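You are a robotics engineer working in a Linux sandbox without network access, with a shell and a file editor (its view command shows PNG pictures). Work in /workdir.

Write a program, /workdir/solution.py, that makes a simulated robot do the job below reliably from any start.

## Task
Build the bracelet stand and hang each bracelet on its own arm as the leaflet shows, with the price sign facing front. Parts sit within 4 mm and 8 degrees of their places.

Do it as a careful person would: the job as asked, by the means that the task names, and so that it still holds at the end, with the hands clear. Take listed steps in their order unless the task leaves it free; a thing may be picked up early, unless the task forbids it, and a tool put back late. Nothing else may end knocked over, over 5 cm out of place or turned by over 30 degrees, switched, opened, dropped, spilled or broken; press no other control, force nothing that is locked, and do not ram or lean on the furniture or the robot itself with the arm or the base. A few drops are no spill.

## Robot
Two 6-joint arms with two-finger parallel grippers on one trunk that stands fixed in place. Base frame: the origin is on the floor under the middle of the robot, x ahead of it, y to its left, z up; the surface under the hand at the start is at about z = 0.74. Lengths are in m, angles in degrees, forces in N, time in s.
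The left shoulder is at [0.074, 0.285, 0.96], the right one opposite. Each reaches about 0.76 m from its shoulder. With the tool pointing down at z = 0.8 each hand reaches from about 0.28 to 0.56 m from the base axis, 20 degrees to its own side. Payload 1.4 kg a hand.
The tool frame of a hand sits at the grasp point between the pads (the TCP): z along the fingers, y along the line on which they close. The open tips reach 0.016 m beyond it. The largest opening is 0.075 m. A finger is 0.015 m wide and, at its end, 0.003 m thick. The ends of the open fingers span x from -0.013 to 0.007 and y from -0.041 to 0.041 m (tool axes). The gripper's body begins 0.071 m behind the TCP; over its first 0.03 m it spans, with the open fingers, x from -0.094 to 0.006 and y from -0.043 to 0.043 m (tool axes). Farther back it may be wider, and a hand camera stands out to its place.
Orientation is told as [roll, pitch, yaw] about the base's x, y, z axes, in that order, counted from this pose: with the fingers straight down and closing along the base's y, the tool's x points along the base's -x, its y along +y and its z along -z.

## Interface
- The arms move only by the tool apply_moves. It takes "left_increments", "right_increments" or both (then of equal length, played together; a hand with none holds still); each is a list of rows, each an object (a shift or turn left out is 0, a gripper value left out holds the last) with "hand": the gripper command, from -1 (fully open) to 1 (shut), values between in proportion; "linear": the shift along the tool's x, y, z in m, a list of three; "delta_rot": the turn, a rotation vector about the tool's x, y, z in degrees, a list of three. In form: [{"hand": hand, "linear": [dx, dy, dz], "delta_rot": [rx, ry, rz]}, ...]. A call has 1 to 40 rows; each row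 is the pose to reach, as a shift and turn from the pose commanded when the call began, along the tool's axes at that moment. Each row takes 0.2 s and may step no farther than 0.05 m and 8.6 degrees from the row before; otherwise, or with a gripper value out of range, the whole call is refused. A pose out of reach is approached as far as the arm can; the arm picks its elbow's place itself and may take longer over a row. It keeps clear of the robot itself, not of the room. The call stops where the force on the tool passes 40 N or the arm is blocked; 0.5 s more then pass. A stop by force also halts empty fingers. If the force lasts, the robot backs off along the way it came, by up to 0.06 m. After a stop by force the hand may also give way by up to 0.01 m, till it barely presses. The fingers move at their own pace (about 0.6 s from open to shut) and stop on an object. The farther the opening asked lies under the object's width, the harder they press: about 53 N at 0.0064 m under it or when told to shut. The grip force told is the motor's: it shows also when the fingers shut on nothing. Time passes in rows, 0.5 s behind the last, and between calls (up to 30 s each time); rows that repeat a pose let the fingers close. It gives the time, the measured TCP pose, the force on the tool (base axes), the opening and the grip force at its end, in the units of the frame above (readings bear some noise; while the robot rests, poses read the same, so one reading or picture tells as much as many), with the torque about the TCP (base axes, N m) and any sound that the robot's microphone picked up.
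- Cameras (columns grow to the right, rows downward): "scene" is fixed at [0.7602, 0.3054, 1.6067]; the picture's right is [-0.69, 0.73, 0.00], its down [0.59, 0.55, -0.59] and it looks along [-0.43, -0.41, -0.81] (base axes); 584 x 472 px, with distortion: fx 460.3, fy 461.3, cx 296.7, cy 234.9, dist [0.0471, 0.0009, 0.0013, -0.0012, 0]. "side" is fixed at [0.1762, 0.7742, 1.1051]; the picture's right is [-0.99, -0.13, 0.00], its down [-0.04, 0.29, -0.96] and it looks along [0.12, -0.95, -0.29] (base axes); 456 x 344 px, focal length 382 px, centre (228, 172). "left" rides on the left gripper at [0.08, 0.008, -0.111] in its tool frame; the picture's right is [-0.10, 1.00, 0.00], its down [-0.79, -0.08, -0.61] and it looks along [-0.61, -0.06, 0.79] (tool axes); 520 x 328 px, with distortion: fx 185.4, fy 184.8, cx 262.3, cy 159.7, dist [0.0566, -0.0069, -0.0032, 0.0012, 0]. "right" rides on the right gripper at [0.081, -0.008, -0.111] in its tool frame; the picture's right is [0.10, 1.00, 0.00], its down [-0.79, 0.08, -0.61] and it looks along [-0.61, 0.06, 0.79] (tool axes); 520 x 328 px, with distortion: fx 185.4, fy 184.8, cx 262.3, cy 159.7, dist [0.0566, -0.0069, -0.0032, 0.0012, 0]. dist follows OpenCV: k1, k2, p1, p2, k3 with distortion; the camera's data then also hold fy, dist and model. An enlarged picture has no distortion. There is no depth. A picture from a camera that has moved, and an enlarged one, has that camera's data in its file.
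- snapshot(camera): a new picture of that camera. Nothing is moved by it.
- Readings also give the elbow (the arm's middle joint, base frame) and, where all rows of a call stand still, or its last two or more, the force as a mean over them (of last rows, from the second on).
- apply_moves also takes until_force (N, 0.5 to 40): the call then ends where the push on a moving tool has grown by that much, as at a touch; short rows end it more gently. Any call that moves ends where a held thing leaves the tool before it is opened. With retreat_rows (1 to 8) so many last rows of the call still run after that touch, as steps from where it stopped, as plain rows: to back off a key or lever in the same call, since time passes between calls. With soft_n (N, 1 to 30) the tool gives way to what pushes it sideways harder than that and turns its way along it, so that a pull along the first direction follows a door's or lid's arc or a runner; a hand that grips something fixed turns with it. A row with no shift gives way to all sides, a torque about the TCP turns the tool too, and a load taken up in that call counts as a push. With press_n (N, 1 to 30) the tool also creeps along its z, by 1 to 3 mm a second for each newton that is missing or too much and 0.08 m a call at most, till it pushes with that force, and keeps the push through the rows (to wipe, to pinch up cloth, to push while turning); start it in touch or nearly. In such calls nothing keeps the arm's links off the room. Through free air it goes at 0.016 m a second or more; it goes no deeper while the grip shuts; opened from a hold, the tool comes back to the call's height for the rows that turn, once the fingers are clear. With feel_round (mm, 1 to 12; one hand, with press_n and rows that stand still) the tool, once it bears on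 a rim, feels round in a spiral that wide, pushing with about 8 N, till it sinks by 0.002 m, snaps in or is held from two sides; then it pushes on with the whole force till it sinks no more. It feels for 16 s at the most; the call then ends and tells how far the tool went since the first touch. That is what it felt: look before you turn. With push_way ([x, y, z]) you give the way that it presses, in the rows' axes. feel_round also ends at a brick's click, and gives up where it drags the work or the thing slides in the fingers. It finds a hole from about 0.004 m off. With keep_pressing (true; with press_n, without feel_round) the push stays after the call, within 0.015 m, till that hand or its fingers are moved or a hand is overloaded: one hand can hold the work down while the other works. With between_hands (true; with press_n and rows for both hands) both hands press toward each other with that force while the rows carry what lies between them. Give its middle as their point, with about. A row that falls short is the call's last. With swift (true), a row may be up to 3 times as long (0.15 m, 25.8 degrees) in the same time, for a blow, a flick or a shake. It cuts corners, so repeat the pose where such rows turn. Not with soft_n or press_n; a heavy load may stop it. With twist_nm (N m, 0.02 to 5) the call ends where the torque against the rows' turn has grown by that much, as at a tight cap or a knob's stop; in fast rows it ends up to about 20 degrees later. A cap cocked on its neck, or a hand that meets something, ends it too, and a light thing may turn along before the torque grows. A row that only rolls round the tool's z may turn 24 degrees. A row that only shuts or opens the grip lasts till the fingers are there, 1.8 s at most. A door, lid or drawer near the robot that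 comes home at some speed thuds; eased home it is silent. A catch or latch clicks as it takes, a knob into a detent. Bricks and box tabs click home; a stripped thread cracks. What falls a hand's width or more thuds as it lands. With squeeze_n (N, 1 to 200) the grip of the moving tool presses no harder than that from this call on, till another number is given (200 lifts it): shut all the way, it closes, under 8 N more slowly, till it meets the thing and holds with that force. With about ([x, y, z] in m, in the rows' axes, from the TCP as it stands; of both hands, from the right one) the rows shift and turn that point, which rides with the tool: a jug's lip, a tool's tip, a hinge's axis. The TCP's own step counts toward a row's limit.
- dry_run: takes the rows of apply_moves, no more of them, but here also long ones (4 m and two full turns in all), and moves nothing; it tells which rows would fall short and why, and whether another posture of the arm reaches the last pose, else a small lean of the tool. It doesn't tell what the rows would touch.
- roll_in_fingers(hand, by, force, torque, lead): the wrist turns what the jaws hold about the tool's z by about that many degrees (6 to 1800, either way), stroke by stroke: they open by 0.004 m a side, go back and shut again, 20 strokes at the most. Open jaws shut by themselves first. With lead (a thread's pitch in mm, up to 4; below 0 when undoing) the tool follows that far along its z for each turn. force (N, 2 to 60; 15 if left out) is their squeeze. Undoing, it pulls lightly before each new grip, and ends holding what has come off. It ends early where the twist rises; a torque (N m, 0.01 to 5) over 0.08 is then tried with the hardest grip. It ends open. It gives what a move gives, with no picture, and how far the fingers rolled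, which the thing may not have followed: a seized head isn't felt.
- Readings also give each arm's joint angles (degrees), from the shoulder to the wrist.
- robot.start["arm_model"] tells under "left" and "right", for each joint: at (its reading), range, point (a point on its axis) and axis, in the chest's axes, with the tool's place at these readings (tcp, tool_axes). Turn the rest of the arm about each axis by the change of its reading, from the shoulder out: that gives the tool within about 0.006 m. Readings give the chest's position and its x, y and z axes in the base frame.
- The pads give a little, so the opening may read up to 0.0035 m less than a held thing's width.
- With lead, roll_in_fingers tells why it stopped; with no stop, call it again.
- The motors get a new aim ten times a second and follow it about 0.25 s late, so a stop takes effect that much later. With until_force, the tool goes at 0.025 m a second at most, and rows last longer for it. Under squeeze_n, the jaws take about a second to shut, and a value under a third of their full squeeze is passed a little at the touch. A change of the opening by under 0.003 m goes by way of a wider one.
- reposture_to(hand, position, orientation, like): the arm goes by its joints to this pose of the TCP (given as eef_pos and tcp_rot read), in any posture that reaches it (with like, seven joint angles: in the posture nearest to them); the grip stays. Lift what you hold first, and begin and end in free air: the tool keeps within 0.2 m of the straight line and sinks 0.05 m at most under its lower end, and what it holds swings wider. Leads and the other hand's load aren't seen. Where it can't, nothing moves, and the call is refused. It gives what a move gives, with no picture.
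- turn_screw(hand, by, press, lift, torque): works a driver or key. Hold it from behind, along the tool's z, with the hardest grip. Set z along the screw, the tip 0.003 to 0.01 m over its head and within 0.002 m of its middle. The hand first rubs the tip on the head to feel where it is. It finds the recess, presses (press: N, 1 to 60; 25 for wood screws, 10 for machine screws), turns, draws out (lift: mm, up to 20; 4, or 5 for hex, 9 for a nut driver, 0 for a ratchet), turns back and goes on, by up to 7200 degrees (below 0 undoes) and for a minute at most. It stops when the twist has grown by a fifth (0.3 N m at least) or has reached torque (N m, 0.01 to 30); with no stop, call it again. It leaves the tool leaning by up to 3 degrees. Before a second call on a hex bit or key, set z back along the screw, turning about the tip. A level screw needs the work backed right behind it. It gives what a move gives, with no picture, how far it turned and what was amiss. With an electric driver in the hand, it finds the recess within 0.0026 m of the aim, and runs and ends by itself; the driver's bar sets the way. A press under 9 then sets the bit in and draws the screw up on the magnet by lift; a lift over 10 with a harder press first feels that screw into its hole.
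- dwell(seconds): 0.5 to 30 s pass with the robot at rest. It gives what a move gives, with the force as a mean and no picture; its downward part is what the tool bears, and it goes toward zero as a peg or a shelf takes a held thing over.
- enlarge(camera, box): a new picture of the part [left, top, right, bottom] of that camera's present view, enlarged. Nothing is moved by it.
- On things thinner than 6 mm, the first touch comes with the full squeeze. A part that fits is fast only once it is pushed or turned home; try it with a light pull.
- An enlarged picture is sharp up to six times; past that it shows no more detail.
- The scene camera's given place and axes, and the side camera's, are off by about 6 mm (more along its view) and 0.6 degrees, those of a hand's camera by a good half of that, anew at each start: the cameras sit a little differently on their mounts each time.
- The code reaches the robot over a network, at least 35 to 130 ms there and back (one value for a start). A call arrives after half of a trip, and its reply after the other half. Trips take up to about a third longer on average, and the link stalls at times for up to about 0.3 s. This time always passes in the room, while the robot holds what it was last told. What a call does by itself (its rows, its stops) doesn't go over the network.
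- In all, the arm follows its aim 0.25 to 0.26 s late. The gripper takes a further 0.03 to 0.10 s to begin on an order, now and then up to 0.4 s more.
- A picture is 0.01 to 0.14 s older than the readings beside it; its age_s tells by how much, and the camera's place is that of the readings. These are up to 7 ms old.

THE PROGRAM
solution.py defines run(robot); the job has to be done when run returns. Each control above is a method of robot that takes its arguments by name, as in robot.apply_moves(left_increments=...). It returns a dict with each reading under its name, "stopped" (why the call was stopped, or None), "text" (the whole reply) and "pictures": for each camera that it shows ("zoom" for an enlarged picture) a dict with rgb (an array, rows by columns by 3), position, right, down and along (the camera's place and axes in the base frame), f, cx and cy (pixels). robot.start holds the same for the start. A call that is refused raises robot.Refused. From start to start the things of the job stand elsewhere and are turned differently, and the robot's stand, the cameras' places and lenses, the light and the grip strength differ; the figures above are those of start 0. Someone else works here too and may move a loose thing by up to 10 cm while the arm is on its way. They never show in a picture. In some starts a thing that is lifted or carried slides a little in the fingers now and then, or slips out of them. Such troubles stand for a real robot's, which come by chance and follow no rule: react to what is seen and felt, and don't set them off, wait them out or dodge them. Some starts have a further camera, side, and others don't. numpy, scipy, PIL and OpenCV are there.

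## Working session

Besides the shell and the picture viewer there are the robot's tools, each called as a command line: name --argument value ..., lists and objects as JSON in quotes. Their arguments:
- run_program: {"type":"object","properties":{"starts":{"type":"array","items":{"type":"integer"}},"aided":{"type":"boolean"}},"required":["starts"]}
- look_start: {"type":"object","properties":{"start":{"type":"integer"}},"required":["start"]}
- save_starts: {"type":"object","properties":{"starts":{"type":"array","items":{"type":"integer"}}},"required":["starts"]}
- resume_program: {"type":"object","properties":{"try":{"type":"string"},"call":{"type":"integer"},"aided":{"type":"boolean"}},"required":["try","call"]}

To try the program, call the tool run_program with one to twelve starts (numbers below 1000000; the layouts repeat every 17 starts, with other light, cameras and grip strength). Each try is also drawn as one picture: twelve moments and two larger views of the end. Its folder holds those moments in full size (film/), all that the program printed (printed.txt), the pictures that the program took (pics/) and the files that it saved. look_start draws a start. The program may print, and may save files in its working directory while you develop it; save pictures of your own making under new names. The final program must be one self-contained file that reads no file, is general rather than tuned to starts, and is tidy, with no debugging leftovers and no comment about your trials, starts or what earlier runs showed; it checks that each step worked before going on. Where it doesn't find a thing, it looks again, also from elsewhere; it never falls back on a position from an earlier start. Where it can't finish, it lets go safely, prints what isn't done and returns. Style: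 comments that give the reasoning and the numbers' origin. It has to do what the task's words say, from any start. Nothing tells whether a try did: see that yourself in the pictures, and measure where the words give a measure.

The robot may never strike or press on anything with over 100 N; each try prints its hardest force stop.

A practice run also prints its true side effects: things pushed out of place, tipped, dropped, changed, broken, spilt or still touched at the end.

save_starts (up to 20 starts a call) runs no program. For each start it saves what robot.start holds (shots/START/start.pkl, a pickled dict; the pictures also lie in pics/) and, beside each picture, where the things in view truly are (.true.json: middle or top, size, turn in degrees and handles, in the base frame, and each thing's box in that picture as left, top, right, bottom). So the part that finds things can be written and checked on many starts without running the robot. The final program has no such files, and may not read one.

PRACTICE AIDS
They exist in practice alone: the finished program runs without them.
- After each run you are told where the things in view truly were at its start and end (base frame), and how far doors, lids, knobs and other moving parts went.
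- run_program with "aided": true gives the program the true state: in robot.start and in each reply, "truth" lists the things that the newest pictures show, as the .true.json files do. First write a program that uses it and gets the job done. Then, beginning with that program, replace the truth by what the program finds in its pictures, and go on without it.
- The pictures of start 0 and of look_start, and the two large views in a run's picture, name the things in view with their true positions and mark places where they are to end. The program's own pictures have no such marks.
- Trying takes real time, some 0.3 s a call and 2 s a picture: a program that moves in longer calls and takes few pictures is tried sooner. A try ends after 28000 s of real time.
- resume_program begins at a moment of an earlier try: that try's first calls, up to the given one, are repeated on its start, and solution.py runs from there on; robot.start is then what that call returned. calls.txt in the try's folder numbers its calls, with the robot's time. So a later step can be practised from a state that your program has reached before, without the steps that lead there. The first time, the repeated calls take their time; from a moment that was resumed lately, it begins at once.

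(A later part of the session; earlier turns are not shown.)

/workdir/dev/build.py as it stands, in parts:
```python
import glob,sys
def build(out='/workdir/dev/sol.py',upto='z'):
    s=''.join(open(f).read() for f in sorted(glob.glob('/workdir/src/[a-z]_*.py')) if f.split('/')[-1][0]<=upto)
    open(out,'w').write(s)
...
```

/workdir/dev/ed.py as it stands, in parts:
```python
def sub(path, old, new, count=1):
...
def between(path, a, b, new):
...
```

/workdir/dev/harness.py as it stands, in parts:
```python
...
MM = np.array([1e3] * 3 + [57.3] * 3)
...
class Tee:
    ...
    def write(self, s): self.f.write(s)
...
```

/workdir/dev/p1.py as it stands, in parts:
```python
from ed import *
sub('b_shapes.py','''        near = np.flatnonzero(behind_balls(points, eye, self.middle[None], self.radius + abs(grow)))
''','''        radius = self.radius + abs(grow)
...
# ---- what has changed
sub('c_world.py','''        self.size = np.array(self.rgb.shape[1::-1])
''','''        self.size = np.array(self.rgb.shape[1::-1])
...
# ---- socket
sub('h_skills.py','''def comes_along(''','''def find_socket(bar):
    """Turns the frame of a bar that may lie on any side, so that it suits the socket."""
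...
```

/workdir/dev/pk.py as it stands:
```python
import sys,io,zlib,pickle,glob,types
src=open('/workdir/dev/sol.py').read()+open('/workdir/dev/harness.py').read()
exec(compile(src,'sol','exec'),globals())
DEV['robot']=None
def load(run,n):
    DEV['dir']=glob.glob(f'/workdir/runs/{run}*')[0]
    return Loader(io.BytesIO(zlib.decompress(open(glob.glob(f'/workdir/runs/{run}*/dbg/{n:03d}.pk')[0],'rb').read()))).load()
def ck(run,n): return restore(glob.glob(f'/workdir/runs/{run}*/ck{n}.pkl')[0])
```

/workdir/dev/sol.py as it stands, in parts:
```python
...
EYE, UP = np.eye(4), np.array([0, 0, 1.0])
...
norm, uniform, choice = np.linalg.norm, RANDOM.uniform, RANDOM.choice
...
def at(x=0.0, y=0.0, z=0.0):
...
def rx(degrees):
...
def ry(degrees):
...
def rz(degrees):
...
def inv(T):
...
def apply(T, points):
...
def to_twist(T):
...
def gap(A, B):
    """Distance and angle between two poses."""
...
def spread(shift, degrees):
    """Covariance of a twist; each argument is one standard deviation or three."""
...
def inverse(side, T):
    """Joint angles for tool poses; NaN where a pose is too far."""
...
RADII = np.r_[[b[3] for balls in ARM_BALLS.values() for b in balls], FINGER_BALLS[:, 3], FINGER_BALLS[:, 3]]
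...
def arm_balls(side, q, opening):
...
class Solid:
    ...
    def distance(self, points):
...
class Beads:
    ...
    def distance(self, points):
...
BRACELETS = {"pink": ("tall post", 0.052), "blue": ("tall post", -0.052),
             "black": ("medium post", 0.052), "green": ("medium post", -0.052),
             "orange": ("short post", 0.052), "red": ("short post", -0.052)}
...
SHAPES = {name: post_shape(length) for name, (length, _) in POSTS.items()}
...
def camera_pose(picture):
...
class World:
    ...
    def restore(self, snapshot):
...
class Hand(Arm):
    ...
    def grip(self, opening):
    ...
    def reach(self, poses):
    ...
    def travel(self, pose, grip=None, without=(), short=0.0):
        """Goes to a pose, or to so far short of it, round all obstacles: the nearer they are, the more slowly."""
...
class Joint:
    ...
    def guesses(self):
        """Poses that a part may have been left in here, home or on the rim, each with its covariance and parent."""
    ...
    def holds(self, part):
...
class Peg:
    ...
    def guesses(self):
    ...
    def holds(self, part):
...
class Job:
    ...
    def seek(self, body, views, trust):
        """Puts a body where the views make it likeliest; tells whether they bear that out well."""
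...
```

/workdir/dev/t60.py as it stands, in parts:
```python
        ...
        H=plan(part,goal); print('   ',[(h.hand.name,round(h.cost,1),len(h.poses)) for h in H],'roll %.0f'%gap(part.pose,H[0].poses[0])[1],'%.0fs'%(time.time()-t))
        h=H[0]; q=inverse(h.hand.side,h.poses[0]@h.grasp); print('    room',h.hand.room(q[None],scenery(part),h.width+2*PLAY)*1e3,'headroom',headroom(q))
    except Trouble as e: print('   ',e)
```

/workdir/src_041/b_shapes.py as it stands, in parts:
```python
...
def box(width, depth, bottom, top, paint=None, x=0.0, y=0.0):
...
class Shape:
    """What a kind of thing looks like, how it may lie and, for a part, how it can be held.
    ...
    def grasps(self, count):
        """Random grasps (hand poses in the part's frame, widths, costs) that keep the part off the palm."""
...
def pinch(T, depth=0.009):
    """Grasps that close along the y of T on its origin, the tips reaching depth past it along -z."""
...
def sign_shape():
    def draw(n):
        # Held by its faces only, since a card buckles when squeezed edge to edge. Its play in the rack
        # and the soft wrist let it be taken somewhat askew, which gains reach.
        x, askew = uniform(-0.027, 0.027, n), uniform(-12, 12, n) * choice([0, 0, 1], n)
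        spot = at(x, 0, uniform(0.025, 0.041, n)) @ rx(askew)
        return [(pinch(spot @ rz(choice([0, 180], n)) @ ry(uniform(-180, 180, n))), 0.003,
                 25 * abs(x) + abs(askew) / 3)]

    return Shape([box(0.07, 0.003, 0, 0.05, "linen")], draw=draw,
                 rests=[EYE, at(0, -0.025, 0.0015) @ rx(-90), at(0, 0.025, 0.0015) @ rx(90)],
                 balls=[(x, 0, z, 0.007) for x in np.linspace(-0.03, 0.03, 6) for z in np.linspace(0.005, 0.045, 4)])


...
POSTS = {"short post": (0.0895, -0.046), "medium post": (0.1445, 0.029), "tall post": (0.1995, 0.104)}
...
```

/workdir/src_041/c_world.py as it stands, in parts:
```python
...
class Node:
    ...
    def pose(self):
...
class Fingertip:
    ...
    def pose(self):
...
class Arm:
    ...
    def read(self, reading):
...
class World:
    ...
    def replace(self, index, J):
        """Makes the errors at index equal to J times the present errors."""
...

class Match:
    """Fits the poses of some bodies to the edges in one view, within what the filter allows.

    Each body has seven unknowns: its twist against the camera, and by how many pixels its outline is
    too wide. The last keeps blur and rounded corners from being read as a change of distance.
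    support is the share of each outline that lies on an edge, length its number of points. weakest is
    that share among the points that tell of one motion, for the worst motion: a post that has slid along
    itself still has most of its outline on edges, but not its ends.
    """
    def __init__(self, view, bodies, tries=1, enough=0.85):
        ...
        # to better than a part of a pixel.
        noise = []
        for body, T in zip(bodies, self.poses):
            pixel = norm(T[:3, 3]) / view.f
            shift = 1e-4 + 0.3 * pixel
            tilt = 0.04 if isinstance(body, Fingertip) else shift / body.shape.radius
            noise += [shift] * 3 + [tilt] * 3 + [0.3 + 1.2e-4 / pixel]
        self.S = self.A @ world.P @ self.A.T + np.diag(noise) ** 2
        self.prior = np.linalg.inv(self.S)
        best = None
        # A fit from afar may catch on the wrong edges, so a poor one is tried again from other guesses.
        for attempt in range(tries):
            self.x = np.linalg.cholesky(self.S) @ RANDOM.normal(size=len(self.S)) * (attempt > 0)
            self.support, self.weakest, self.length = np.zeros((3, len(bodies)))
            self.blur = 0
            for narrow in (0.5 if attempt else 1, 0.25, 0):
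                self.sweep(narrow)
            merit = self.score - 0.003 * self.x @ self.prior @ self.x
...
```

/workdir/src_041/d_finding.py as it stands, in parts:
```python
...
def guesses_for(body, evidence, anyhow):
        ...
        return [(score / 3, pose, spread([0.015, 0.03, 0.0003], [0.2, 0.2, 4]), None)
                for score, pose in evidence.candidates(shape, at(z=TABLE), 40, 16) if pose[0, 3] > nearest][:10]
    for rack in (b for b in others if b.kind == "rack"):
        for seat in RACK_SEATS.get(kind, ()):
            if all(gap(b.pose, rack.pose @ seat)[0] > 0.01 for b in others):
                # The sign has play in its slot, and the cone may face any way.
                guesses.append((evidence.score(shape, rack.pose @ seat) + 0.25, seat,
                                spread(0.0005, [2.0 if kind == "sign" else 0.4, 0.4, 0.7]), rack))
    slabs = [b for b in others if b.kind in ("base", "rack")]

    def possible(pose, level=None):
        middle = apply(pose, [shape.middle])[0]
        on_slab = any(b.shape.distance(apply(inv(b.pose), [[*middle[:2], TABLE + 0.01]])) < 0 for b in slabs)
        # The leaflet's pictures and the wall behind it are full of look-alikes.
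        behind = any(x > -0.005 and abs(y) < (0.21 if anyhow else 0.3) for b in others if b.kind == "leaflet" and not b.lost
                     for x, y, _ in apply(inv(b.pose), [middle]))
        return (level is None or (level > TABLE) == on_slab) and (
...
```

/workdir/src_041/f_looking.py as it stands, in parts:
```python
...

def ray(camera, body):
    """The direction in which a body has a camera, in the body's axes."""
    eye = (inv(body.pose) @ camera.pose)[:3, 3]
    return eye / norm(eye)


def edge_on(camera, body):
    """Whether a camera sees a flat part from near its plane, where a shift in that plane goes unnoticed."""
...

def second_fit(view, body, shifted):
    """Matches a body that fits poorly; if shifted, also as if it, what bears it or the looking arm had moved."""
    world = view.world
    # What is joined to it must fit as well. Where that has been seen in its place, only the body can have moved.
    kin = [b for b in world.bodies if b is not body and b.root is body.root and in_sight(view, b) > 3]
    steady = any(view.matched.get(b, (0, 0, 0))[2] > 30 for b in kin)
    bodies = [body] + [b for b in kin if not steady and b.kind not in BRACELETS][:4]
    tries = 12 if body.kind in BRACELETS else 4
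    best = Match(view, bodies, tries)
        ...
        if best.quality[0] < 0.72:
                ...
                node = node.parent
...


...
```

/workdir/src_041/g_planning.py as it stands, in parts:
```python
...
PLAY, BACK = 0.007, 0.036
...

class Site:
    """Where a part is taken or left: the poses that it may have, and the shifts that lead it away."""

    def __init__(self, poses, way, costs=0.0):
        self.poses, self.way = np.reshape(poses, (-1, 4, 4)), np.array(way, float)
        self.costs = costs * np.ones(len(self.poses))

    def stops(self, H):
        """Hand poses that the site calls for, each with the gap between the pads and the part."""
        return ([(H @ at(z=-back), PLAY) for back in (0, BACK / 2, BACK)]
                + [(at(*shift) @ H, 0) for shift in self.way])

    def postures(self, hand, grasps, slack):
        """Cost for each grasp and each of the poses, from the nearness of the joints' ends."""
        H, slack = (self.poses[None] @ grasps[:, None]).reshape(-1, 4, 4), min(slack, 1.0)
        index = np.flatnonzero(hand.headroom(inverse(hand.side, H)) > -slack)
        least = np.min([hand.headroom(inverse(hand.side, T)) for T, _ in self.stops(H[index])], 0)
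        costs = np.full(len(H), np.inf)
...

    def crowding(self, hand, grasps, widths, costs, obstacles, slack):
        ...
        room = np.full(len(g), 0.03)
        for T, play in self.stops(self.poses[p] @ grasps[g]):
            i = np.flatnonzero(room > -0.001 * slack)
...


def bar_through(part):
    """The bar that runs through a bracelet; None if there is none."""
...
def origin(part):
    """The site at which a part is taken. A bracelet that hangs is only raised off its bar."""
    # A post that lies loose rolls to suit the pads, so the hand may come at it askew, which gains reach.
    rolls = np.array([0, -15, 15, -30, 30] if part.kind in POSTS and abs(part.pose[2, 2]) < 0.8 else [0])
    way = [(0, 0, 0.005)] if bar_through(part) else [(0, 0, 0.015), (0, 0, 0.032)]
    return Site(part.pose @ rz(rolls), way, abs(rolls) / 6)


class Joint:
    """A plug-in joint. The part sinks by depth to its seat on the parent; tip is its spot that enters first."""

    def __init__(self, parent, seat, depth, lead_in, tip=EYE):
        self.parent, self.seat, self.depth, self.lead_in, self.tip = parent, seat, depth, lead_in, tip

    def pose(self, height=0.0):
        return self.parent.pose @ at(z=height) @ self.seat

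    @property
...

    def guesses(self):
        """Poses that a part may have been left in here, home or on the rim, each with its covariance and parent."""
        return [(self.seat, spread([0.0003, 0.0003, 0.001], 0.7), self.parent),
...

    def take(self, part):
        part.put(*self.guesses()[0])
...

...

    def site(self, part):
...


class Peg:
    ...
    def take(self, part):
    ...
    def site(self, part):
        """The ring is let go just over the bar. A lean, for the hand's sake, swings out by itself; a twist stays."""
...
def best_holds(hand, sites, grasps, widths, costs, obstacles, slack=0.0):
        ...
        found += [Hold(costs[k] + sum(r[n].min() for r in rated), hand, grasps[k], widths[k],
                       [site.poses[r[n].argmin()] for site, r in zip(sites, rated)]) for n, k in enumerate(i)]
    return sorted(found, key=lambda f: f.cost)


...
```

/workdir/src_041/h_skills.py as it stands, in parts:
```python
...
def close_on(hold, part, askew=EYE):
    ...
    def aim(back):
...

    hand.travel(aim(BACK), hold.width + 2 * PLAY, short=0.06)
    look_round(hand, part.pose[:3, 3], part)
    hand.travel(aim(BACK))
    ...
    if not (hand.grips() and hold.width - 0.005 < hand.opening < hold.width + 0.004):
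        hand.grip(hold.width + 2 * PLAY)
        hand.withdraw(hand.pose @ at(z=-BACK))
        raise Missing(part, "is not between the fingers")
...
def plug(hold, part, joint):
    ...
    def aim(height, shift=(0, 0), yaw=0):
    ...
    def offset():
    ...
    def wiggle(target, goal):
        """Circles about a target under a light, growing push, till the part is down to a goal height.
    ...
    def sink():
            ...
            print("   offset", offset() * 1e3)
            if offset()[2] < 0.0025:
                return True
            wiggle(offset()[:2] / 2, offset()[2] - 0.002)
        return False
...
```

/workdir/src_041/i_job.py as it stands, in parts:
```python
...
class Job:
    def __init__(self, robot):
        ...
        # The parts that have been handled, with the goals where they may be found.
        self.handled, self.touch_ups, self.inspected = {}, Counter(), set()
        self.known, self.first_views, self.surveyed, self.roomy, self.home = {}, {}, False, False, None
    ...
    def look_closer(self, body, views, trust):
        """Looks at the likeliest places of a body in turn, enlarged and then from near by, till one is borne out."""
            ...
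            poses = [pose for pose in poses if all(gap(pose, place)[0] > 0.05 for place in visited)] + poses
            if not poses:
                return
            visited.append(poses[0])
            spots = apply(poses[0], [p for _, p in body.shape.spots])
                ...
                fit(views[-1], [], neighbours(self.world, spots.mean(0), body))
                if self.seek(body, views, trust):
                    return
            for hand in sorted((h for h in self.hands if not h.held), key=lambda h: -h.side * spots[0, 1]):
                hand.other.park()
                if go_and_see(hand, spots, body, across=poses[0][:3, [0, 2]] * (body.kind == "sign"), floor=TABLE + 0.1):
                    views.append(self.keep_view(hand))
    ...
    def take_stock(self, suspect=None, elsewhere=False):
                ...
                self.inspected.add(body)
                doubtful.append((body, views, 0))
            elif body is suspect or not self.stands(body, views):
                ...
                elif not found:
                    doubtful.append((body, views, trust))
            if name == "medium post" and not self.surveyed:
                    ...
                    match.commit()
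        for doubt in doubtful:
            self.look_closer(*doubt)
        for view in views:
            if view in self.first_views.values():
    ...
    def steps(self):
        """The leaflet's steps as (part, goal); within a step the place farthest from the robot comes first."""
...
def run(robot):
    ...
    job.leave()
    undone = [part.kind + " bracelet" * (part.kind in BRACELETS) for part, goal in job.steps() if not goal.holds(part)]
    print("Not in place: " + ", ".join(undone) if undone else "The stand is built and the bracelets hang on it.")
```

```bash
cd /workdir; cat > /tmp/e1.py <<'E'
import sys; sys.path.insert(0,'/workdir/dev')
from ed import *
between('b_shapes.py','        # Held by its faces only','    return Shape([box(0.07, 0.003','''        # Held by its faces only, since a card buckles when squeezed edge to edge.
        x = uniform(-0.027, 0.027, n)
        spot = at(x, 0, uniform(0.025, 0.041, n)) @ rz(choice([0, 180], n))
        return [(pinch(spot @ ry(uniform(-180, 180, n))), 0.003, 25 * abs(x))]

''')
between('g_planning.py','class Site:','    def stops(self','''class Site:
    """Where a part is taken or left: the poses that it may have, and the shifts that lead it away.

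    A skew is a turn, in the part's axes, by which the hand comes at it askew.
    """

    def __init__(self, poses, way, costs=0.0, skews=EYE):
        self.poses, self.skews = np.broadcast_arrays(np.reshape(poses, (-1, 4, 4)), skews)
        self.way, self.costs = np.array(way, float), costs * np.ones(len(self.poses))

    def hands(self, grasps, which):
        """The hand's poses for some grasps at some of the poses; it is skewed about the spot between its tips."""
        H = self.poses[which] @ self.skews[which] @ grasps
        H[..., :3, 3] = (self.poses[which] @ grasps @ [0, 0, 0.006, 1])[..., :3] - 0.006 * H[..., :3, 2]
        return H

''')
sub('g_planning.py','H, slack = (self.poses[None] @ grasps[:, None]).reshape(-1, 4, 4), min(slack, 1.0)','H, slack = self.hands(grasps[:, None], slice(None)).reshape(-1, 4, 4), min(slack, 1.0)')
sub('g_planning.py','self.stops(self.poses[p] @ grasps[g])','self.stops(self.hands(grasps[g], p))')
sub('g_planning.py','[site.poses[r[n].argmin()] for site, r in zip(sites, rated)]) for n, k in enumerate(i)]','''[site.hands(grasps[k], r[n].argmin()) @ inv(grasps[k]) for site, r in zip(sites, rated)])
                  for n, k in enumerate(i)]''')
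between('g_planning.py','    # A post that lies loose rolls','class Joint','''    way = [(0, 0, 0.005)] if bar_through(part) else [(0, 0, 0.015), (0, 0, 0.032)]
    # Coming at a part askew gains reach. A post that lies loose rolls to suit the pads. The sign tips
    # in its slot and turns the light rack with it, by well under the 30 degrees allowed.
    if part.kind in POSTS and abs(part.pose[2, 2]) < 0.8:
        rolls = np.array([0, -15, 15, -30, 30])
        return Site(part.pose, way, abs(rolls) / 6, rz(rolls))
    if part.kind == "sign" and part.parent and part.parent.kind == "rack":
        turns, tips = (a.ravel() for a in np.meshgrid([0, -8, 8, -16, 16], [0, -6, 6, -12, 12]))
        return Site(part.pose, way, abs(turns) / 4 + abs(tips) / 3, rz(turns) @ rx(tips))
    return Site(part.pose, way)


''')
sub('h_skills.py','''    hand.travel(aim(BACK), hold.width + 2 * PLAY, short=0.06)
''','''    # Askew, the sign takes up more of the gap: a millimetre for each degree.
    opening = hold.width + 2 * PLAY + 0.001 * gap(askew, EYE)[1] * (part.kind == "sign")
    hand.travel(aim(BACK), opening, short=0.06)
''')
sub('h_skills.py','''        hand.grip(hold.width + 2 * PLAY)
        hand.withdraw''','''        hand.grip(opening)
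        hand.withdraw''')
sub('h_skills.py','''            if offset()[2] < 0.0025:
                return True
''','''            # A part that has caught on the rim with one corner is low enough too, but tilted or to one side.
            if offset()[2] < 0.0025:
                return norm(offset()[:2]) < 0.004 and part.pose[:3, 2] @ joint.pose()[:3, 2] > np.cos(np.radians(5))
''')
between('g_planning.py','        """Poses that a part may have been left in here','    def take(self','''        """Poses that a part may have been left in here, from home to the rim, each with its covariance and parent."""
        return [(self.seat, spread([0.0003, 0.0003, 0.001], 0.7), self.parent),
                (at(z=self.depth / 2) @ self.seat, spread([0.002, 0.001, 0.003], [2, 5, 1]), self.parent),
                (at(z=self.depth) @ self.seat, spread([0.003, 0.003, 0.002], 2), self.parent)]

''')
sub('c_world.py','''        self.prior = np.linalg.inv(self.S)
        best = None''','''        # Seen by its edge, the sign tells its direction well, but its distance wrongly by up to a centimetre.
        for k, body in enumerate(bodies):
            if body.kind == "sign" and edge_on(view, body):
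                self.S[7 * k:7 * k + 3, 7 * k:7 * k + 3] += 0.008 ** 2 * np.outer(ray(view, body), ray(view, body))
        self.prior = np.linalg.inv(self.S)
        best = None''')
s=open('/workdir/src/f_looking.py').read(); i=s.index('def ray('); j=s.index('def second_fit'); block=s[i:j]
open('/workdir/src/f_looking.py','w').write(s[:i]+s[j:])
sub('c_world.py','class Match:',block.replace('''    eye = (inv(body.pose) @ camera.pose)[:3, 3]
''','''    eye = (inv(body.pose) @ camera.pose)[:3, 3] - body.shape.middle
''')+'class Match:')
E
python /tmp/e1.py; grep -n "ray(" src/*.py; sed -n 95,121p src/d_finding.py; python dev/build.py; cd dev; sed -i 's/headroom(q))/h.hand.headroom(q))/' t60.py; export OMP_NUM_THREADS=1 OPENBLAS_NUM_THREADS=1; python t60.py 041_start150:265 041_start147:427 041_start153:351
```

```text
src/a_geometry.py:26:EYE, UP = np.eye(4), np.array([0, 0, 1.0])
src/a_geometry.py:85:    return np.asarray(points) @ T[..., :3, :3].swapaxes(-1, -2) + T[..., None, :3, 3]
src/a_geometry.py:98:    T[:3, :3] = cv2.Rodrigues(np.array(v[3:], float))[0]
src/a_geometry.py:124:    return np.array([A @ from_twist(v * i / n) for i in range(1, n + 1)])
src/a_geometry.py:137:    return at(x, y, z) @ rz(yaw) @ ry(-np.asarray(tilt)) @ DOWN
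src/a_geometry.py:146:WRIST, TCP = 0.074, np.array([0.044, 0.0, 0.1663])
src/a_geometry.py:149:LOW = np.array([-115, -86, 27, -85, -76, -115.0])
src/a_geometry.py:150:HIGH = np.array([115, 115, 172, 85, 76, 115.0])
src/a_geometry.py:152:LEEWAY = np.array([20, 1.5, 10, 2.5, 10, 2.5])
src/a_geometry.py:153:JOINT_AXES = np.array([[0, 0, 1], [0, 1, 0], [0, 1, 0], [0, 1, 0], [-1, 0, 0], [0, 0, -1.0]])
src/a_geometry.py:191:    frames = np.array(links(side, q)[:6])
src/a_geometry.py:210:FINGER_BALLS = np.array([(x, y, z, r) for z, y, r, xs in (
src/a_geometry.py:225:    return np.concatenate([apply(frames[k], np.array(b)[:, :3]) for k, b in ARM_BALLS.items()] + fingers, -2)
src/b_shapes.py:9:        self.corners = V = np.asarray(corners, float)
src/b_shapes.py:14:        edges = np.array([(face[k - 1], face[k - 2], f, g) for f, face in enumerate(hull.simplices)
src/b_shapes.py:119:        self.solids, self.rests, self.turns, self.weight = solids, np.array(rests), np.array(turns), weight
src/b_shapes.py:120:        self.marks, self.balls, self.draw = [np.array(m) for m in marks], np.array(balls), draw
src/b_shapes.py:148:        places, chosen = np.array([p for _, p in spots]), [0]
src/b_shapes.py:158:        palm = np.array(ARM_BALLS[6])
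src/c_world.py:116:    BIAS = np.array([0.7, 1.3, 1.0, 2.0, 1.5, 2.5])
src/c_world.py:117:    WANDER = np.array([0.2, 0.25, 0.25, 0.35, 0.3, 0.25])
src/c_world.py:118:    FREE_PLAY = np.array([0.16, 0.06, 0.08, 0.1, 0.16, 0.16])
src/c_world.py:119:    BACKLASH = np.array([0.09, 0, 0, 0, 0.055, 0.07])
src/c_world.py:177:    u, _, v = np.linalg.svd(np.array([picture["right"], picture["down"], picture["along"]]).T)
src/c_world.py:279:        self.rgb, self.f = np.ascontiguousarray(picture["rgb"]), picture["f"]
src/c_world.py:280:        self.centre = np.array([picture["cx"], picture["cy"]])
src/c_world.py:281:        self.size = np.array(self.rgb.shape[1::-1])
src/c_world.py:282:        self.lens = np.array([[self.f, 0, self.centre[0]], [0, self.f, self.centre[1]], [0, 0, 1]])
src/c_world.py:433:def ray(camera, body):
src/c_world.py:441:    return abs(ray(camera, body)[1]) < (0.25 if body.kind in BRACELETS else 0.4 if body.kind == "sign" else 0)
src/c_world.py:473:                self.S[7 * k:7 * k + 3, 7 * k:7 * k + 3] += 0.008 ** 2 * np.outer(ray(view, body), ray(view, body))
src/d_finding.py:45:            cells = np.array([[GRID, 0, self.xs[0]], [0, GRID, self.ys[0]], [0, 0, z], [0, 0, 1]])
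src/d_finding.py:61:        paints, levels, values = np.array([paint for paint, _ in shape.spots]), np.round(z / 0.005), 0 * z
src/e_moving.py:27:    SAG = np.array([0, 0.33, 0.41, 0.2, 0, 0])
src/e_moving.py:28:    HALF, PER_MOMENT = np.array([0.57, 0.26, 0.55, 0.8, 0.76, 0.8]), np.array([0, 1.72, 1.12, 3, 3, 0])
src/e_moving.py:30:    STIFFNESS = np.array([1.4, 1.4, 1.4, 0.17, 0.17, 0.17])
src/e_moving.py:177:        return np.array([0, np.degrees(1 / apply(inv(frames[0] @ at(0.02)) @ frames[6], [tip])[0, 0]), 0, 0, 0, 0])
src/e_moving.py:201:            off = abs(step) > np.array([0.06, 0.45, 0.06, askew, askew, askew]) * (1 + count / 10)
src/e_moving.py:237:        ends = np.array([self.angles, goal])
src/e_moving.py:289:        self.drive(np.array([np.interp(marks, rows, column) for column in q.T]).T, grip=grip)
src/f_looking.py:12:    return u, ((u > 4) & (u < np.array(lens["rgb"].shape[1::-1]) - 5)).all(1)
src/f_looking.py:34:    size = np.array(lens["rgb"].shape[1::-1])
src/f_looking.py:47:    return apply(pose, np.array(rectangle(2, 2, -1) + rectangle(2, 2, 1)) * half)
src/g_planning.py:23:        self.way, self.costs = np.array(way, float), costs * np.ones(len(self.poses))
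src/g_planning.py:72:        rolls = np.array([0, -15, 15, -30, 30])
src/g_planning.py:183:    return apply(hold.grasp, np.vstack([np.array(ARM_BALLS[6])[:, :3]] + fingers))
src/g_planning.py:190:    gaps = np.array([((cdist(theirs, hand_balls(hold)) - radii).min(1).reshape(len(second), -1) - radii).min(1)
src/g_planning.py:201:    q = np.array([inverse(side, poses @ hold.grasp @ at(z=-back))
src/g_planning.py:209:        if (spare[i] > 4 and apart.min() > 0.025 and arm_room(np.array([a, b]), obstacles).min() > 0.028
src/g_planning.py:237:        direct = best_holds(now.hand, [there], now.grasp[None], np.array([now.width]), np.zeros(1), obstacles, slack + 1.5)
src/g_planning.py:248:        before = np.array([hold.cost for hold in start])[:, None]
src/h_skills.py:106:    grid = np.array([(x, y, 0) for x in np.linspace(-0.005, 0.005, 4) for y in np.linspace(-0.005, 0.005, 4)])
src/h_skills.py:369:    holds = best_holds(hand, [site], inv(part.local)[None], np.array([hand.width]), np.zeros(1), obstacles, 1.5)
src/i_job.py:59:                x, y, z, yaw, tilt = RANDOM.normal(place, elsewhere * np.array([0.02, 0.04, 0, 15, 4]))
src/i_job.py:64:                q = inverse(hand.side, at(z=np.array([0, 0.015, 0.03, 0.06])) @ pose).clip(LOW + hand.bias, HIGH + hand.bias)
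            best = np.maximum(best, score)
        peaks = np.argwhere((best == maximum_filter(best, max(7, int(shape.radius / GRID / 3)))) & (best > 0.15))
        found = [(best[j, i], at(self.xs[i], self.ys[j]) @ rz(heading[j, i]) @ rest) for j, i in peaks]
        return sorted(found, key=lambda c: -c[0])[:count]


def resting(pose, shift, degrees, rock=0.2):
    """Covariance, in its own axes, of a thing that lies on a level surface."""
    A = adjoint(inv(at(*pose[:3, 3])) @ pose)
    return A.T @ spread([shift, shift, 0.0003], [rock, rock, degrees]) @ A


def in_sight(view, body):
    """Roughly how many pixels of the body's outline a view could show."""
    spots = apply(inv(view.pose) @ body.pose, [p for _, p in body.shape.spots])
    return view.shows(spots, []).mean() * body.shape.radius * view.f / norm(spots.mean(0))


def confirm(body, views, most=5, tries=4, unseen=0):
    """Fits a body in the views that show it best.

    Gives the share of its outlines that lie on edges, which tends to unseen where little of it shows.
    """
    ranked = sorted(((in_sight(v, body), v) for v in views if body not in v.matched), key=lambda r: -r[0])
    found, total = 0, 8 + 22 * unseen
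    for size, view in ranked[:most]:
        if size > 3:
041_start150 265 ['the sign has no grasp that brings it to its place'] sign [ 641.5 -169.7  753.1] [  0.2   1.  100. ]
    [('right', np.float64(9.3), 2)] roll 14 3s
    room [15.8] headroom 4.7981878300088
041_start147 427 [] sign [ 578.5 -344.   752.7] [ -2.6  -0.1 100. ]
    [('right', np.float64(1.8), 2)] roll 0 1s
    room [20.1] headroom 16.378666515059237
041_start153 351 [] sign [ 303.3 -386.2  754.2] [  0.6   0.8 100. ]
    [('right', np.float64(0.9), 2)] roll 0 1s
    room [17.3] headroom 20.71220163266645
```

```bash
cd /workdir/dev; cat > t65.py <<'E'
from pk import *
import time
for a in sys.argv[2:]:
    run,n=a.split(':')
    job,(views,suspect,truths)=restore(glob.glob(f'/workdir/runs/{run}*/sv{n}.pkl')[0]); b=job.things[sys.argv[1]]; t=time.time()
    job.known={x:(x.pose,x.give) for x in job.things.values()}
    print(a,'suspect',suspect and suspect.kind,[(t['name'],t['centre'],t['tilt']) for t in truths if sys.argv[1] in t['name']])
    for g in job.guesses(b,views,0.1)[:8]: print('   %.2f'%g[0],(g[1] if g[3] is None else g[3].pose@g[1])[:3,3]*1e3,g[3] and g[3].kind)
    job.seek(b,views,0.1); goal=job.handled[b]; print(b.parent and b.parent.kind,goal.holds(b),to_twist(inv(goal.pose())@b.pose)*MM,'%.0fs'%(time.time()-t))
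E
export OMP_NUM_THREADS=1 OPENBLAS_NUM_THREADS=1; python t65.py sign 041_start147:523 041_start147:558 041_start147:599
```

```text
Traceback (most recent call last):
  File "/workdir/dev/t65.py", line 5, in <module>
    job,(views,suspect,truths)=restore(glob.glob(f'/workdir/runs/{run}*/sv{n}.pkl')[0]); b=job.things[sys.argv[1]]; t=time.time()
    ^^^^^^^^^^^^^^^^^^^^^^^^^^
ValueError: too many values to unpack (expected 2)
```

```bash
cd /workdir/dev; sed -i 's/job,(views,suspect,truths)=/job,views,suspect,truths=/' t65.py; export OMP_NUM_THREADS=1 OPENBLAS_NUM_THREADS=1; python t65.py sign 041_start147:523 041_start147:558 041_start147:599
```

```text
041_start147:523 suspect sign [('bracelet price sign', [0.567, -0.172, 0.786], 9)]
   0.12 [ 580.5 -153.6  755.8] base
   0.22 [ 580.5 -153.6  755.8] base
   0.24 [ 580.6 -153.6  760.8] base
   0.25 [ 580.6 -153.6  765.8] base
   0.78 [694.4 270.7 761.7] None
   0.77 [684.3 255.2 766.7] None
   0.66 [706.6  26.4 818.2] None
   0.63 [732.   0. 740.] None
   seek sign 0.91 [693.  269.4 757.9] False
None False [432.1 -70.4   2.4  94.8  56.5 102.3] 6s
041_start147:558 suspect sign [('bracelet price sign', [0.567, -0.172, 0.786], 9)]
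   0.31 [ 272.7 -554.7  740. ] None
   0.22 [ 580.5 -154.3  756.1] base
   0.26 [ 580.5 -154.3  761.1] base
   0.27 [ 580.5 -154.3  766.1] base
   0.81 [689.6 295.7 760.7] None
   0.64 [732.   0. 740.] None
   0.62 [722.3  12.7 798.9] None
   0.52 [ 408. -800.  740.] None
   seek sign 0.89 [689.8 279.  760. ] False
None False [442.1 -65.3   4.2  97.9  54.9  99.8] 6s
041_start147:599 suspect sign [('bracelet price sign', [0.567, -0.172, 0.786], 9)]
   0.64 [714.8  37.3 758.8] None
   0.24 [ 580.6 -154.4  756.2] base
   0.29 [ 580.6 -154.4  761.2] base
   0.23 [ 580.6 -154.4  766.2] base
   0.73 [692.9 285.1 760.6] None
   0.72 [692.4 284.6 760.7] None
   0.71 [687.5 289.9 765.9] None
   0.62 [710.   26.2 806.1] None
   seek sign 0.87 [689.7 288.2 761. ] False
None False [451.4 -64.1   5.4  98.   52.1 105.2] 5s
```

```bash
cd /workdir; cat > /tmp/e2.py <<'E'
import sys; sys.path.insert(0,'/workdir/dev')
from ed import *
sub('d_finding.py','''    slabs = [b for b in others''','''    # The sign stands only in a slot, and the fingers cannot get under it where it lies flat.
    if kind == "sign":
        return guesses
    slabs = [b for b in others''')
sub('i_job.py','''            if not poses:
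                return
''','''            if not poses:
                break
''')
sub('i_job.py','''                if self.seek(body, views, trust):
                    return
            for hand''','''                if self.seek(body, views, trust):
                    return True
            for hand''')
sub('i_job.py','''                    if self.seek(body, views, trust):
                        return
                    break
''','''                    if self.seek(body, views, trust):
                        return True
                    break
        return False
''')
sub('i_job.py','''        for doubt in doubtful:
            self.look_closer(*doubt)
''','''        self.unseen = [body for body, trust in doubtful if not self.look_closer(body, views, trust)]
''')
sub('i_job.py','doubtful.append((body, views, 0))','doubtful.append((body, 0))')
sub('i_job.py','doubtful.append((body, views, trust))','doubtful.append((body, trust))')
sub('i_job.py','self.handled, self.touch_ups, self.inspected = {}, Counter(), set()','self.handled, self.touch_ups, self.inspected, self.unseen = {}, Counter(), set(), []')
between('i_job.py','    undone = [part.kind',None,'''    undone = [part.kind + " bracelet" * (part.kind in BRACELETS) for part, goal in job.steps()
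              if part in job.unseen or not goal.holds(part)]
    print("Not seen in place: " + ", ".join(undone) if undone else "The stand is built and the bracelets hang on it.")
''')
E
python /tmp/e2.py; python dev/build.py; cd dev;  export OMP_NUM_THREADS=1 OPENBLAS_NUM_THREADS=1; python t65.py sign 041_start147:523 041_start147:558 041_start147:599; cat exp3.py; grep -h "stand base" ../runs/041_start147/printed.txt | head -3
```

```text
041_start147:523 suspect sign [('bracelet price sign', [0.567, -0.172, 0.786], 9)]
   0.12 [ 580.5 -153.6  755.8] base
   0.22 [ 580.5 -153.6  755.8] base
   0.24 [ 580.6 -153.6  760.8] base
   0.25 [ 580.6 -153.6  765.8] base
   0.25 [ 579.2 -346.   752.7] rack
   seek sign 0.91 [ 580.5 -152.6  758.5] True
base True [ 0.9  0.1  2.8  0.6 -7.  -0.8] 2s
041_start147:558 suspect sign [('bracelet price sign', [0.567, -0.172, 0.786], 9)]
   0.31 [ 272.7 -554.7  740. ] None
   0.22 [ 580.5 -154.3  756.1] base
   0.26 [ 580.5 -154.3  761.1] base
   0.27 [ 580.5 -154.3  766.1] base
   0.25 [ 579.5 -345.9  752.7] rack
   seek sign 0.91 [ 578.4 -154.8  764.1] False
base False [-0.8  2.   8.   0.5 -3.  -3.2] 2s
041_start147:599 suspect sign [('bracelet price sign', [0.567, -0.172, 0.786], 9)]
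   0.64 [714.8  37.3 758.8] None
   0.24 [ 580.6 -154.4  756.2] base
   0.29 [ 580.6 -154.4  761.2] base
   0.23 [ 580.6 -154.4  766.2] base
   0.25 [ 579.7 -345.9  752.6] rack
   seek sign 0.72 [715.4  37.1 759.2] True
None False [ 204.  -114.9    3.4  102.8  -29.2  -91.9] 2s
_deliver=Job.deliver
def deliver(self,part,goal):
    checkpoint(self); c=DEV['calls']; _deliver(self,part,goal)
    print('DONE',part.kind,DEV['calls']-c,to_twist(inv(goal.seat)@part.local)*MM); DEV['sum'].append(f"{part.kind.split()[0]}:{DEV['calls']-c}")
Job.deliver=deliver
_recover=Job.recover
def recover(self,trouble,failures):
    DEV['sum'].append(f"[c{DEV['calls']} p{DEV['pics']} {trouble}]"); print('RECOVER',DEV['calls'],trouble); checkpoint(self,str(trouble),getattr(trouble,'body',None),failures); _recover(self,trouble,failures)
Job.recover=recover
_call2=World.call
def call2(self,control,**a):
    if DEV['calls']>DEV.get('cap',1200) or time.time()-DEV['t0']>3600: raise RuntimeError('cap')
    return _call2(self,control,**a)
World.call=call2
def verdict(robot):
    r=robot.snapshot(camera='scene')
    if 'truth' not in r: return ''
    T=r['truth']; T=T['things'] if isinstance(T,dict) else T; json.dump(T,open('truth.json','w'))
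    b=next(t for t in T if t['name']=='stand base'); B=at(*b['centre'][:2],TABLE)@rz(b['yaw']); out=[]; n=0
    Z={'short post':(.793,.836),'medium post':(.820,.891),'tall post':(.848,.946)}
    want=[(k,0,POSTS[k][1],Z[k][0],90) for k in POSTS]+[(' bar',0,POSTS[k][1],Z[k][1],180) for k in POSTS]+[('cone',*CONE_HOLE,.790,1),('sign',*SIGN_SLOT,.781,360)]
    want+=[(c+' stone',x,POSTS[k][1],Z[k][1]-.012,180) for c,(k,x) in BRACELETS.items()]
    for k,x,y,z,per in want:
        c=[(apply(inv(B),[t['centre']])[0]-[x,y,z-TABLE],t) for t in T if k in t['name']]
        if not c: out.append(k+' unseen'); continue
        e,t=min(c,key=lambda c:norm(c[0])); a=(t['yaw']-b['yaw']+per/2)%per-per/2
        if 'stone' in k: out.append('%s %.0f/%.0f'%(k[:3],norm(e)*1e3,a)+'!'*int(norm(e)>.004 or abs(a)>8))
        elif norm(e)>.003 or abs(a)>5: out.append(f'BAD {k} {e*1e3} {a:.0f}')
    return 'truth: '+' '.join(out)
_run=run
def run(robot):
    DEV['robot']=robot; sys.stdout=Tee(); DEV['sum']=[]; DEV['t0']=time.time()
    try: _run(robot)
    except Exception as e:
        import traceback; say('cap' if str(e)=='cap' else traceback.format_exc()[-700:])
    try: say(verdict(robot))
    except Exception as e: say('no verdict',repr(e))
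    say(' '.join(DEV['sum']),'| calls',DEV['calls'],'cpu %.0f'%time.process_time(),'real %.0f'%(time.time()-DEV['t0']))
```

```bash
cd /workdir/dev; cat > t66.py <<'E'
from pk import *
for a in sys.argv[1:]:
    run,n=a.split(':')
    job,views,suspect,truths=restore(glob.glob(f'/workdir/runs/{run}*/sv{n}.pkl')[0])
    print(a,[(h.name,h.bias) for h in job.hands])
    for nm,k in (('stand base','base'),('ring cone','cone'),('pink','pink'),('red','red'),('price','sign')):
        t=next((t for t in truths if nm in t['name']),None); b=job.things[k]
        if t: print('  ',k,t['centre'],t['yaw'],apply(b.pose,[b.shape.middle])[0]*1e3,'%.1f'%np.degrees(np.arctan2(b.pose[1,0],b.pose[0,0])))
E
export OMP_NUM_THREADS=1 OPENBLAS_NUM_THREADS=1; python t66.py 041_start147:523 041_start150:299 $(for r in 143 144 145 146 148; do f=$(ls ../runs/041_start$r/sv*.pkl | head -1); echo 041_start$r:$(basename $f .pkl | cut -c3-); done)
```

```text
041_start147:523 [('left', array([ 1.8,  0.9, -1. ,  2.3, -1.8,  0.6])), ('right', array([ 1.6,  0.1, -0.9, -3. , -1.5, -2.7]))]
   base [0.467, -0.113, 0.753] 82.0 [476.5 -98.1 753. ] 84.4
   cone [0.582, -0.074, 0.79] 74.0 [590.6 -54.3 789.1] 84.3
   pink [0.443, 0.129, 0.786] -94.0 [445.1 142.8 786.5] 177.6
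   red [0.346, -0.413, 0.786] -91.0 [ 366.2 -404.1  786.2] -178.7
   sign [0.567, -0.172, 0.786] 81.0 [ 580.6 -153.6  780.8] 84.4
041_start150:299 [('left', array([ 1.3,  0.6, -1.1,  0.6,  0.9,  4.3])), ('right', array([ 0.6, -0.3, -0.2, -2.3, -0.3,  2.4]))]
   base [0.428, 0.013, 0.753] -91.0 [436.   18.5 752.9] -90.8
   cone [0.319, -0.04, 0.79] -102.0 [326.6 -35.2 790.5] -90.9
   pink [0.335, 0.168, 0.786] -111.0 [340.7 173.3 786.8] -20.0
   red [0.379, -0.33, 0.786] -106.0 [ 391.  -325.6  786.6] 164.3
   sign [0.63, -0.175, 0.779] -91.0 [ 641.5 -169.4  778.1] -89.8
041_start143:557 [('left', array([ 0.8,  0.2, -0.3,  1.2,  0.2, -2.1])), ('right', array([ 0.6, -0.5,  0.4, -1.2,  0.7,  0.2]))]
   base [0.506, -0.15, 0.753] -96.0 [ 509.2 -147.2  751.9] -95.6
   cone [0.393, -0.193, 0.79] -175.0 [ 395.8 -191.4  789.6] -95.7
   pink [0.604, -0.213, 0.934] -96.0 [ 610.2 -210.8  934.2] -5.4
   red [0.466, -0.092, 0.824] -96.0 [470.2 -90.3 824.3] -5.6
   sign [0.403, -0.093, 0.781] -96.0 [405.7 -91.4 780. ] -95.3
041_start144:625 [('left', array([-2.1, -0.4,  0.2, -3.6, -2.2,  0. ])), ('right', array([-1. ,  0.5, -0.8,  1.4,  1.8,  0.3]))]
   base [0.466, -0.098, 0.753] -88.0 [ 469.7 -110.2  752.3] -89.7
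   cone [0.359, -0.156, 0.79] -61.0 [ 361.8 -165.5  790.1] -89.7
   pink [0.571, -0.145, 0.934] -88.0 [ 575.4 -160.5  932.8] 0.7
   red [0.419, -0.046, 0.824] -87.0 [425.2 -58.1 823.6] -2.4
   sign [0.356, -0.057, 0.781] -88.0 [360.9 -65.6 780.2] -89.9
041_start145:570 [('left', array([ 0.1, -0. , -0.2, -0.2,  0.2,  0.7])), ('right', array([-0.4,  0.3, -0.5,  0.6, -0.6, -0.3]))]
   base [0.388, -0.011, 0.753] -79.0 [389.9 -11.1 753.7] -78.9
   cone [0.293, -0.086, 0.79] -22.0 [294.  -86.2 791.3] -78.9
   pink [0.501, -0.041, 0.934] -79.0 [504.6 -40.6 934.5] 10.9
   red [0.335, 0.032, 0.824] -78.0 [336.7  31.5 825.2] 11.9
   sign [0.274, 0.012, 0.781] -79.0 [274.6  12.2 781.6] -78.8
041_start146:547 [('left', array([-1.6, -0.6,  0.6, -3.3,  0.7, -3.3])), ('right', array([-1.9,  0.3, -0.1,  2.3,  1.4,  0.1]))]
   base [0.423, -0.02, 0.753] -86.0 [424.6 -33.1 752.6] -87.6
   cone [0.319, -0.083, 0.79] 125.0 [318.8 -92.8 790.4] -87.5
   pink [0.531, -0.065, 0.934] -86.0 [532.4 -82.7 934. ] 0.8
   red [0.374, 0.03, 0.824] -85.0 [376.9  15.7 827.1] 1.0
   sign [0.312, 0.017, 0.781] -86.0 [314.    7.2 780.8] -87.8
041_start148:605 [('left', array([-0.4,  0.4, -0.2,  0.8, -0. ,  2.6])), ('right', array([-0.2,  0.6, -0.6,  2.2,  0.5,  0.1]))]
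   base [0.418, -0.097, 0.753] -86.0 [412.5 -99.6 752.1] -86.2
   cone [0.314, -0.159, 0.79] -48.0 [ 308.2 -161.5  790.3] -86.3
   pink [0.526, -0.142, 0.934] -86.0 [ 523.1 -144.9  932.9] 4.3
   red [0.37, -0.049, 0.824] -86.0 [364.6 -50.6 823.8] 3.8
   sign [0.307, -0.059, 0.781] -86.0 [301.  -61.3 780.1] -86.4
```

```bash
cd /workdir; cat > /tmp/e3.py <<'E'
import sys; sys.path.insert(0,'/workdir/dev')
from ed import *
between('g_planning.py','    def holds(self, part):\n        return part.parent is self.parent and (part.bears','    def site(self, part):\n        return Site(self.pose()','''    def upright(self, part):
        """A part that has caught on the rim with one corner may be low enough, but it is tilted."""
        return part.pose[:3, 2] @ self.pose()[:3, 2] > np.cos(np.radians(5))

    def holds(self, part):
        home = gap(part.local @ self.tip, self.seat @ self.tip)[0] < 0.003 and self.upright(part)
        return part.parent is self.parent and (part.bears or home)

''')
between('h_skills.py','            # A part that has caught on the rim','            wiggle(offset()[:2] / 2','''            if offset()[2] < 0.0025:
                return norm(offset()[:2]) < 0.004 and joint.upright(part)
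''')
E
python /tmp/e3.py; grep -v "^  p[0-9]\|nudge\|wiggled\|offset\|doubt" runs/041_start149/log.txt | awk '/^pick.*cone/{p=1} /^DONE cone/{exit} p' | cut -c1-260 | head -70
```

```text
pick c252 t570 cpu32 right cost 4.2 at [-3.1 -0.  58.6] cone
  >> 257 dry_run ['every row is in reach']
  >> 261 dry_run ['every row is in reach']
  slide c262 miss [-0.9  0.3  0.6] 0.1 deg Fz 0 w 31.7 
  >> 265 dry_run ["right hand would fall short: row 4, 5, 6, 7, 8, 9 (row 4: the arm would meet the robot's body; short by 0.004 m and 0.0 degrees; another posture of the arm reaches the last pose)"]
Trying again: the right arm would meet the robot's body
RECOVER 265 the right arm would meet the robot's body
checkpoint 265 t 596.2
  >> 266 dry_run ['every row is in reach']
  slide c267 miss [ 0.1  1.1 -0.3] 0.3 deg Fz 1 w 31.7 
checkpoint 267 t 600.0
pick c267 t600 cpu36 right cost 4.7 at [-2.7 -0.  55.6] cone
  >> 268 dry_run ['every row is in reach']
  >> 271 dry_run ['every row is in reach']
  >> 274 dry_run ["right hand would fall short: row 7, 8, 9 (row 7: the arm would meet the robot's body; short by 0.004 m and 0.0 degrees; another posture of the arm reaches the last pose)"]
Trying again: the right arm would meet the robot's body
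RECOVER 274 the right arm would meet the robot's body
checkpoint 274 t 607.2
  >> 275 dry_run ['every row is in reach']
  >> 302 dry_run ['every row is in reach']
survey dump 306 paired 13 of 13
   seek cone 0.90 [ 194.  -324.1  740. ] True
checkpoint 306 t 688.6
pick c306 t689 cpu43 right cost 3.9 at [-6.9  0.  64.5] cone
  >> 309 dry_run ['every row is in reach']
  >> 312 dry_run ['every row is in reach']
  slide c313 miss [-1.   0.5  0.9] 0.3 deg Fz 0 w 30.2 
  >> 315 dry_run ["right hand would fall short: row 5, 6, 7, 8, 9 (row 5: the arm would meet the robot's body; short by 0.006 m and 0.0 degrees; another posture of the arm reaches the last pose)"]
Trying again: the right arm would meet the robot's body
RECOVER 315 the right arm would meet the robot's body
checkpoint 315 t 708.7
  >> 316 dry_run ['every row is in reach']
  slide c317 miss [0.7 0.4 0.4] 0.2 deg Fz -1 w 30.2 
  >> 318 dry_run ['every row is in reach']
  >> 331 dry_run ['every row is in reach']
  >> 342 dry_run ['every row is in reach']
survey dump 350 paired 2 of 13
   seek cone 0.92 [ 193.7 -324.2  740. ] True
checkpoint 350 t 794.8
pick c350 t795 cpu50 right cost 3.8 at [-8.  -0.  66.2] cone
  >> 353 dry_run ['every row is in reach']
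  >> 356 dry_run ['every row is in reach']
  slide c357 miss [-0.3 -1.   0.2] 0.1 deg Fz 1 w 29.3 
  >> 359 dry_run ["right hand would fall short: row 7, 8, 9 (row 7: the arm would meet the robot's body; short by 0.005 m and 0.0 degrees; another posture of the arm reaches the last pose)"]
Trying again: the right arm would meet the robot's body
RECOVER 359 the right arm would meet the robot's body
checkpoint 359 t 813.5
  >> 360 dry_run ['every row is in reach']
  slide c361 miss [ 0.1 -0.7 -0.3] 0.3 deg Fz -1 w 29.3 
  >> 362 dry_run ['every row is in reach']
  >> 389 dry_run ['every row is in reach']
survey dump 393 paired 13 of 13
   seek cone 0.90 [ 194.  -324.4  740. ] True
checkpoint 393 t 897.2
pick c393 t897 cpu58 right cost 4.5 at [-6.5  0.  65.1] cone
  >> 396 dry_run ['every row is in reach']
  >> 399 dry_run ['every row is in reach']
  slide c400 miss [ 0.  -1.2  1. ] 0.2 deg Fz -0 w 29.5 
  >> 402 dry_run ["right hand would fall short: row 4, 5, 6, 7, 8, 9 (row 4: the arm would meet the robot's body; short by 0.006 m and 0.0 degrees; another posture of the arm reaches the last pose)"]
Trying again: the right arm would meet the robot's body
RECOVER 402 the right arm would meet the robot's body
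checkpoint 402 t 916.9
  >> 403 dry_run ['every row is in reach']
  slide c404 miss [1.9 0.4 0.2] 0.2 deg Fz 0 w 29.5 
  >> 405 dry_run ['every row is in reach']
  >> 432 dry_run ['every row is in reach']
survey dump 436 paired 13 of 13
   seek cone 0.91 [ 193.9 -324.3  740. ] True
checkpoint 436 t 1000.9
pick c436 t1001 cpu65 right cost 4.1 at [-8.5 -0.  61.1] cone
```

View /workdir/runs/041_start149/pics/000_scene.png

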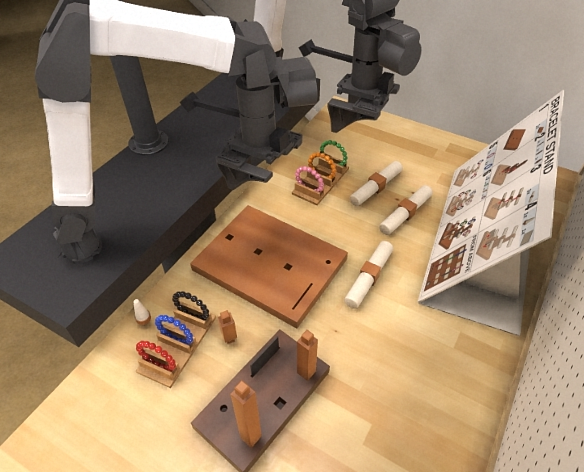

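```bash
cd /workdir/dev; cat > t67.py <<'E'
from pk import *
import json,re
run='041_start149'; job,*m=ck(run,265); W=job.world; h=W.arms[1]
d=f'/workdir/runs/{run}/pics/'
files=sorted(f for f in os.listdir(d) if f.endswith('zoom.json'))
mount=inv(at(0.081,-0.008,-0.111))
start=json.load(open(d+'000_right.json')); print(start.keys())
log=open(f'/workdir/runs/{run}/log.txt').read()
for c in (264,273,314,358,401,444,445,446):
    f=[x for x in files if abs(int(x[:3])-(c-1))<=0]
    if not f: continue
    C=camera_pose(json.load(open(d+f[0]))); 
    H=C@inv(W.cameras['right'].local)
    for dz in (0,0.009,0.018):
        q=inverse(-1,H@at(z=dz)); B=arm_balls(-1,q,0.03); g=SHAPES['trunk'].distance(B)-RADII; i=np.argsort(g)[:3]
        print(c,dz,q,g[i]*1e3,i,(inv(H@at(z=dz))@np.r_[B[i[0]],1])[:3]*1e3, B[i[0]]*1e3)
E
python t67.py; grep -n "^  p" ../runs/041_start149/log.txt | awk '$3>="c436" && $3<"c450"' | cut -c1-80; grep -h "would meet the robot" ../runs/0[34]*/log.txt | grep -c dry_run;  grep -l "would meet the robot" ../runs/0[34]*/log.txt
```

```text
dict_keys(['position', 'right', 'down', 'along', 'f', 'cx', 'cy', 'fy', 'dist', 'model', 'age_s'])
273 0 [ 58.2  12.9  88.  100.6  13.9 165.7] [ 56.2 105.  121.9] [ 0  1 63] [-225.2 -101.1   49.2] [  78.7 -269.7 1028.2]
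273 0.009 [ 57.8  12.1  90.8  98.5  14.  165.3] [ 56.4 105.3 115. ] [ 0  1 63] [-226.2 -101.1   40.4] [  78.5 -270.7 1028.4]
273 0.018 [ 57.4  11.4  93.6  96.4  14.2 164.9] [ 56.6 105.6 108.2] [ 0  1 63] [-227.1 -101.1   31.6] [  78.2 -271.5 1028.6]
444 0 [ -7.7  -9.3 135.8  53.6  -0.9 -30.2] [55.3 55.3 56.2] [43 40 46] [ 3.2 17.   7. ] [ 217.8 -327.9  875.5]
444 0.009 [ -7.7  -8.3 137.3  51.2  -0.9 -30.1] [54.5 54.8 55.1] [46 43 49] [ 2. 19. -1.] [ 218.2 -325.5  874.5]
444 0.018 [ -7.6  -7.3 138.7  48.7  -0.9 -30.1] [53.3 53.8 54.2] [49 20 46] [ -0.  22. -11.] [ 218.9 -322.   875.6]
357:  p103 c438 right f191 cone True 1.00/1.00/49 moved 1.4/0.3 +3/3
359:  p104 c441 right f399 cone True 0.84/0.75/88 moved 1.1/0.2 +3/3
362:  p105 c444 right f363 cone True 0.76/0.67/50 moved 0.4/0.1 +2/3
11
../runs/031_start47/log.txt
../runs/034_start57/log.txt
../runs/036_start80/log.txt
../runs/037_start64/log.txt
../runs/037_start90/log.txt
../runs/039_start119/log.txt
../runs/039_start123/log.txt
../runs/039_start130/log.txt
../runs/040_start132/log.txt
../runs/041_start149/log.txt
```

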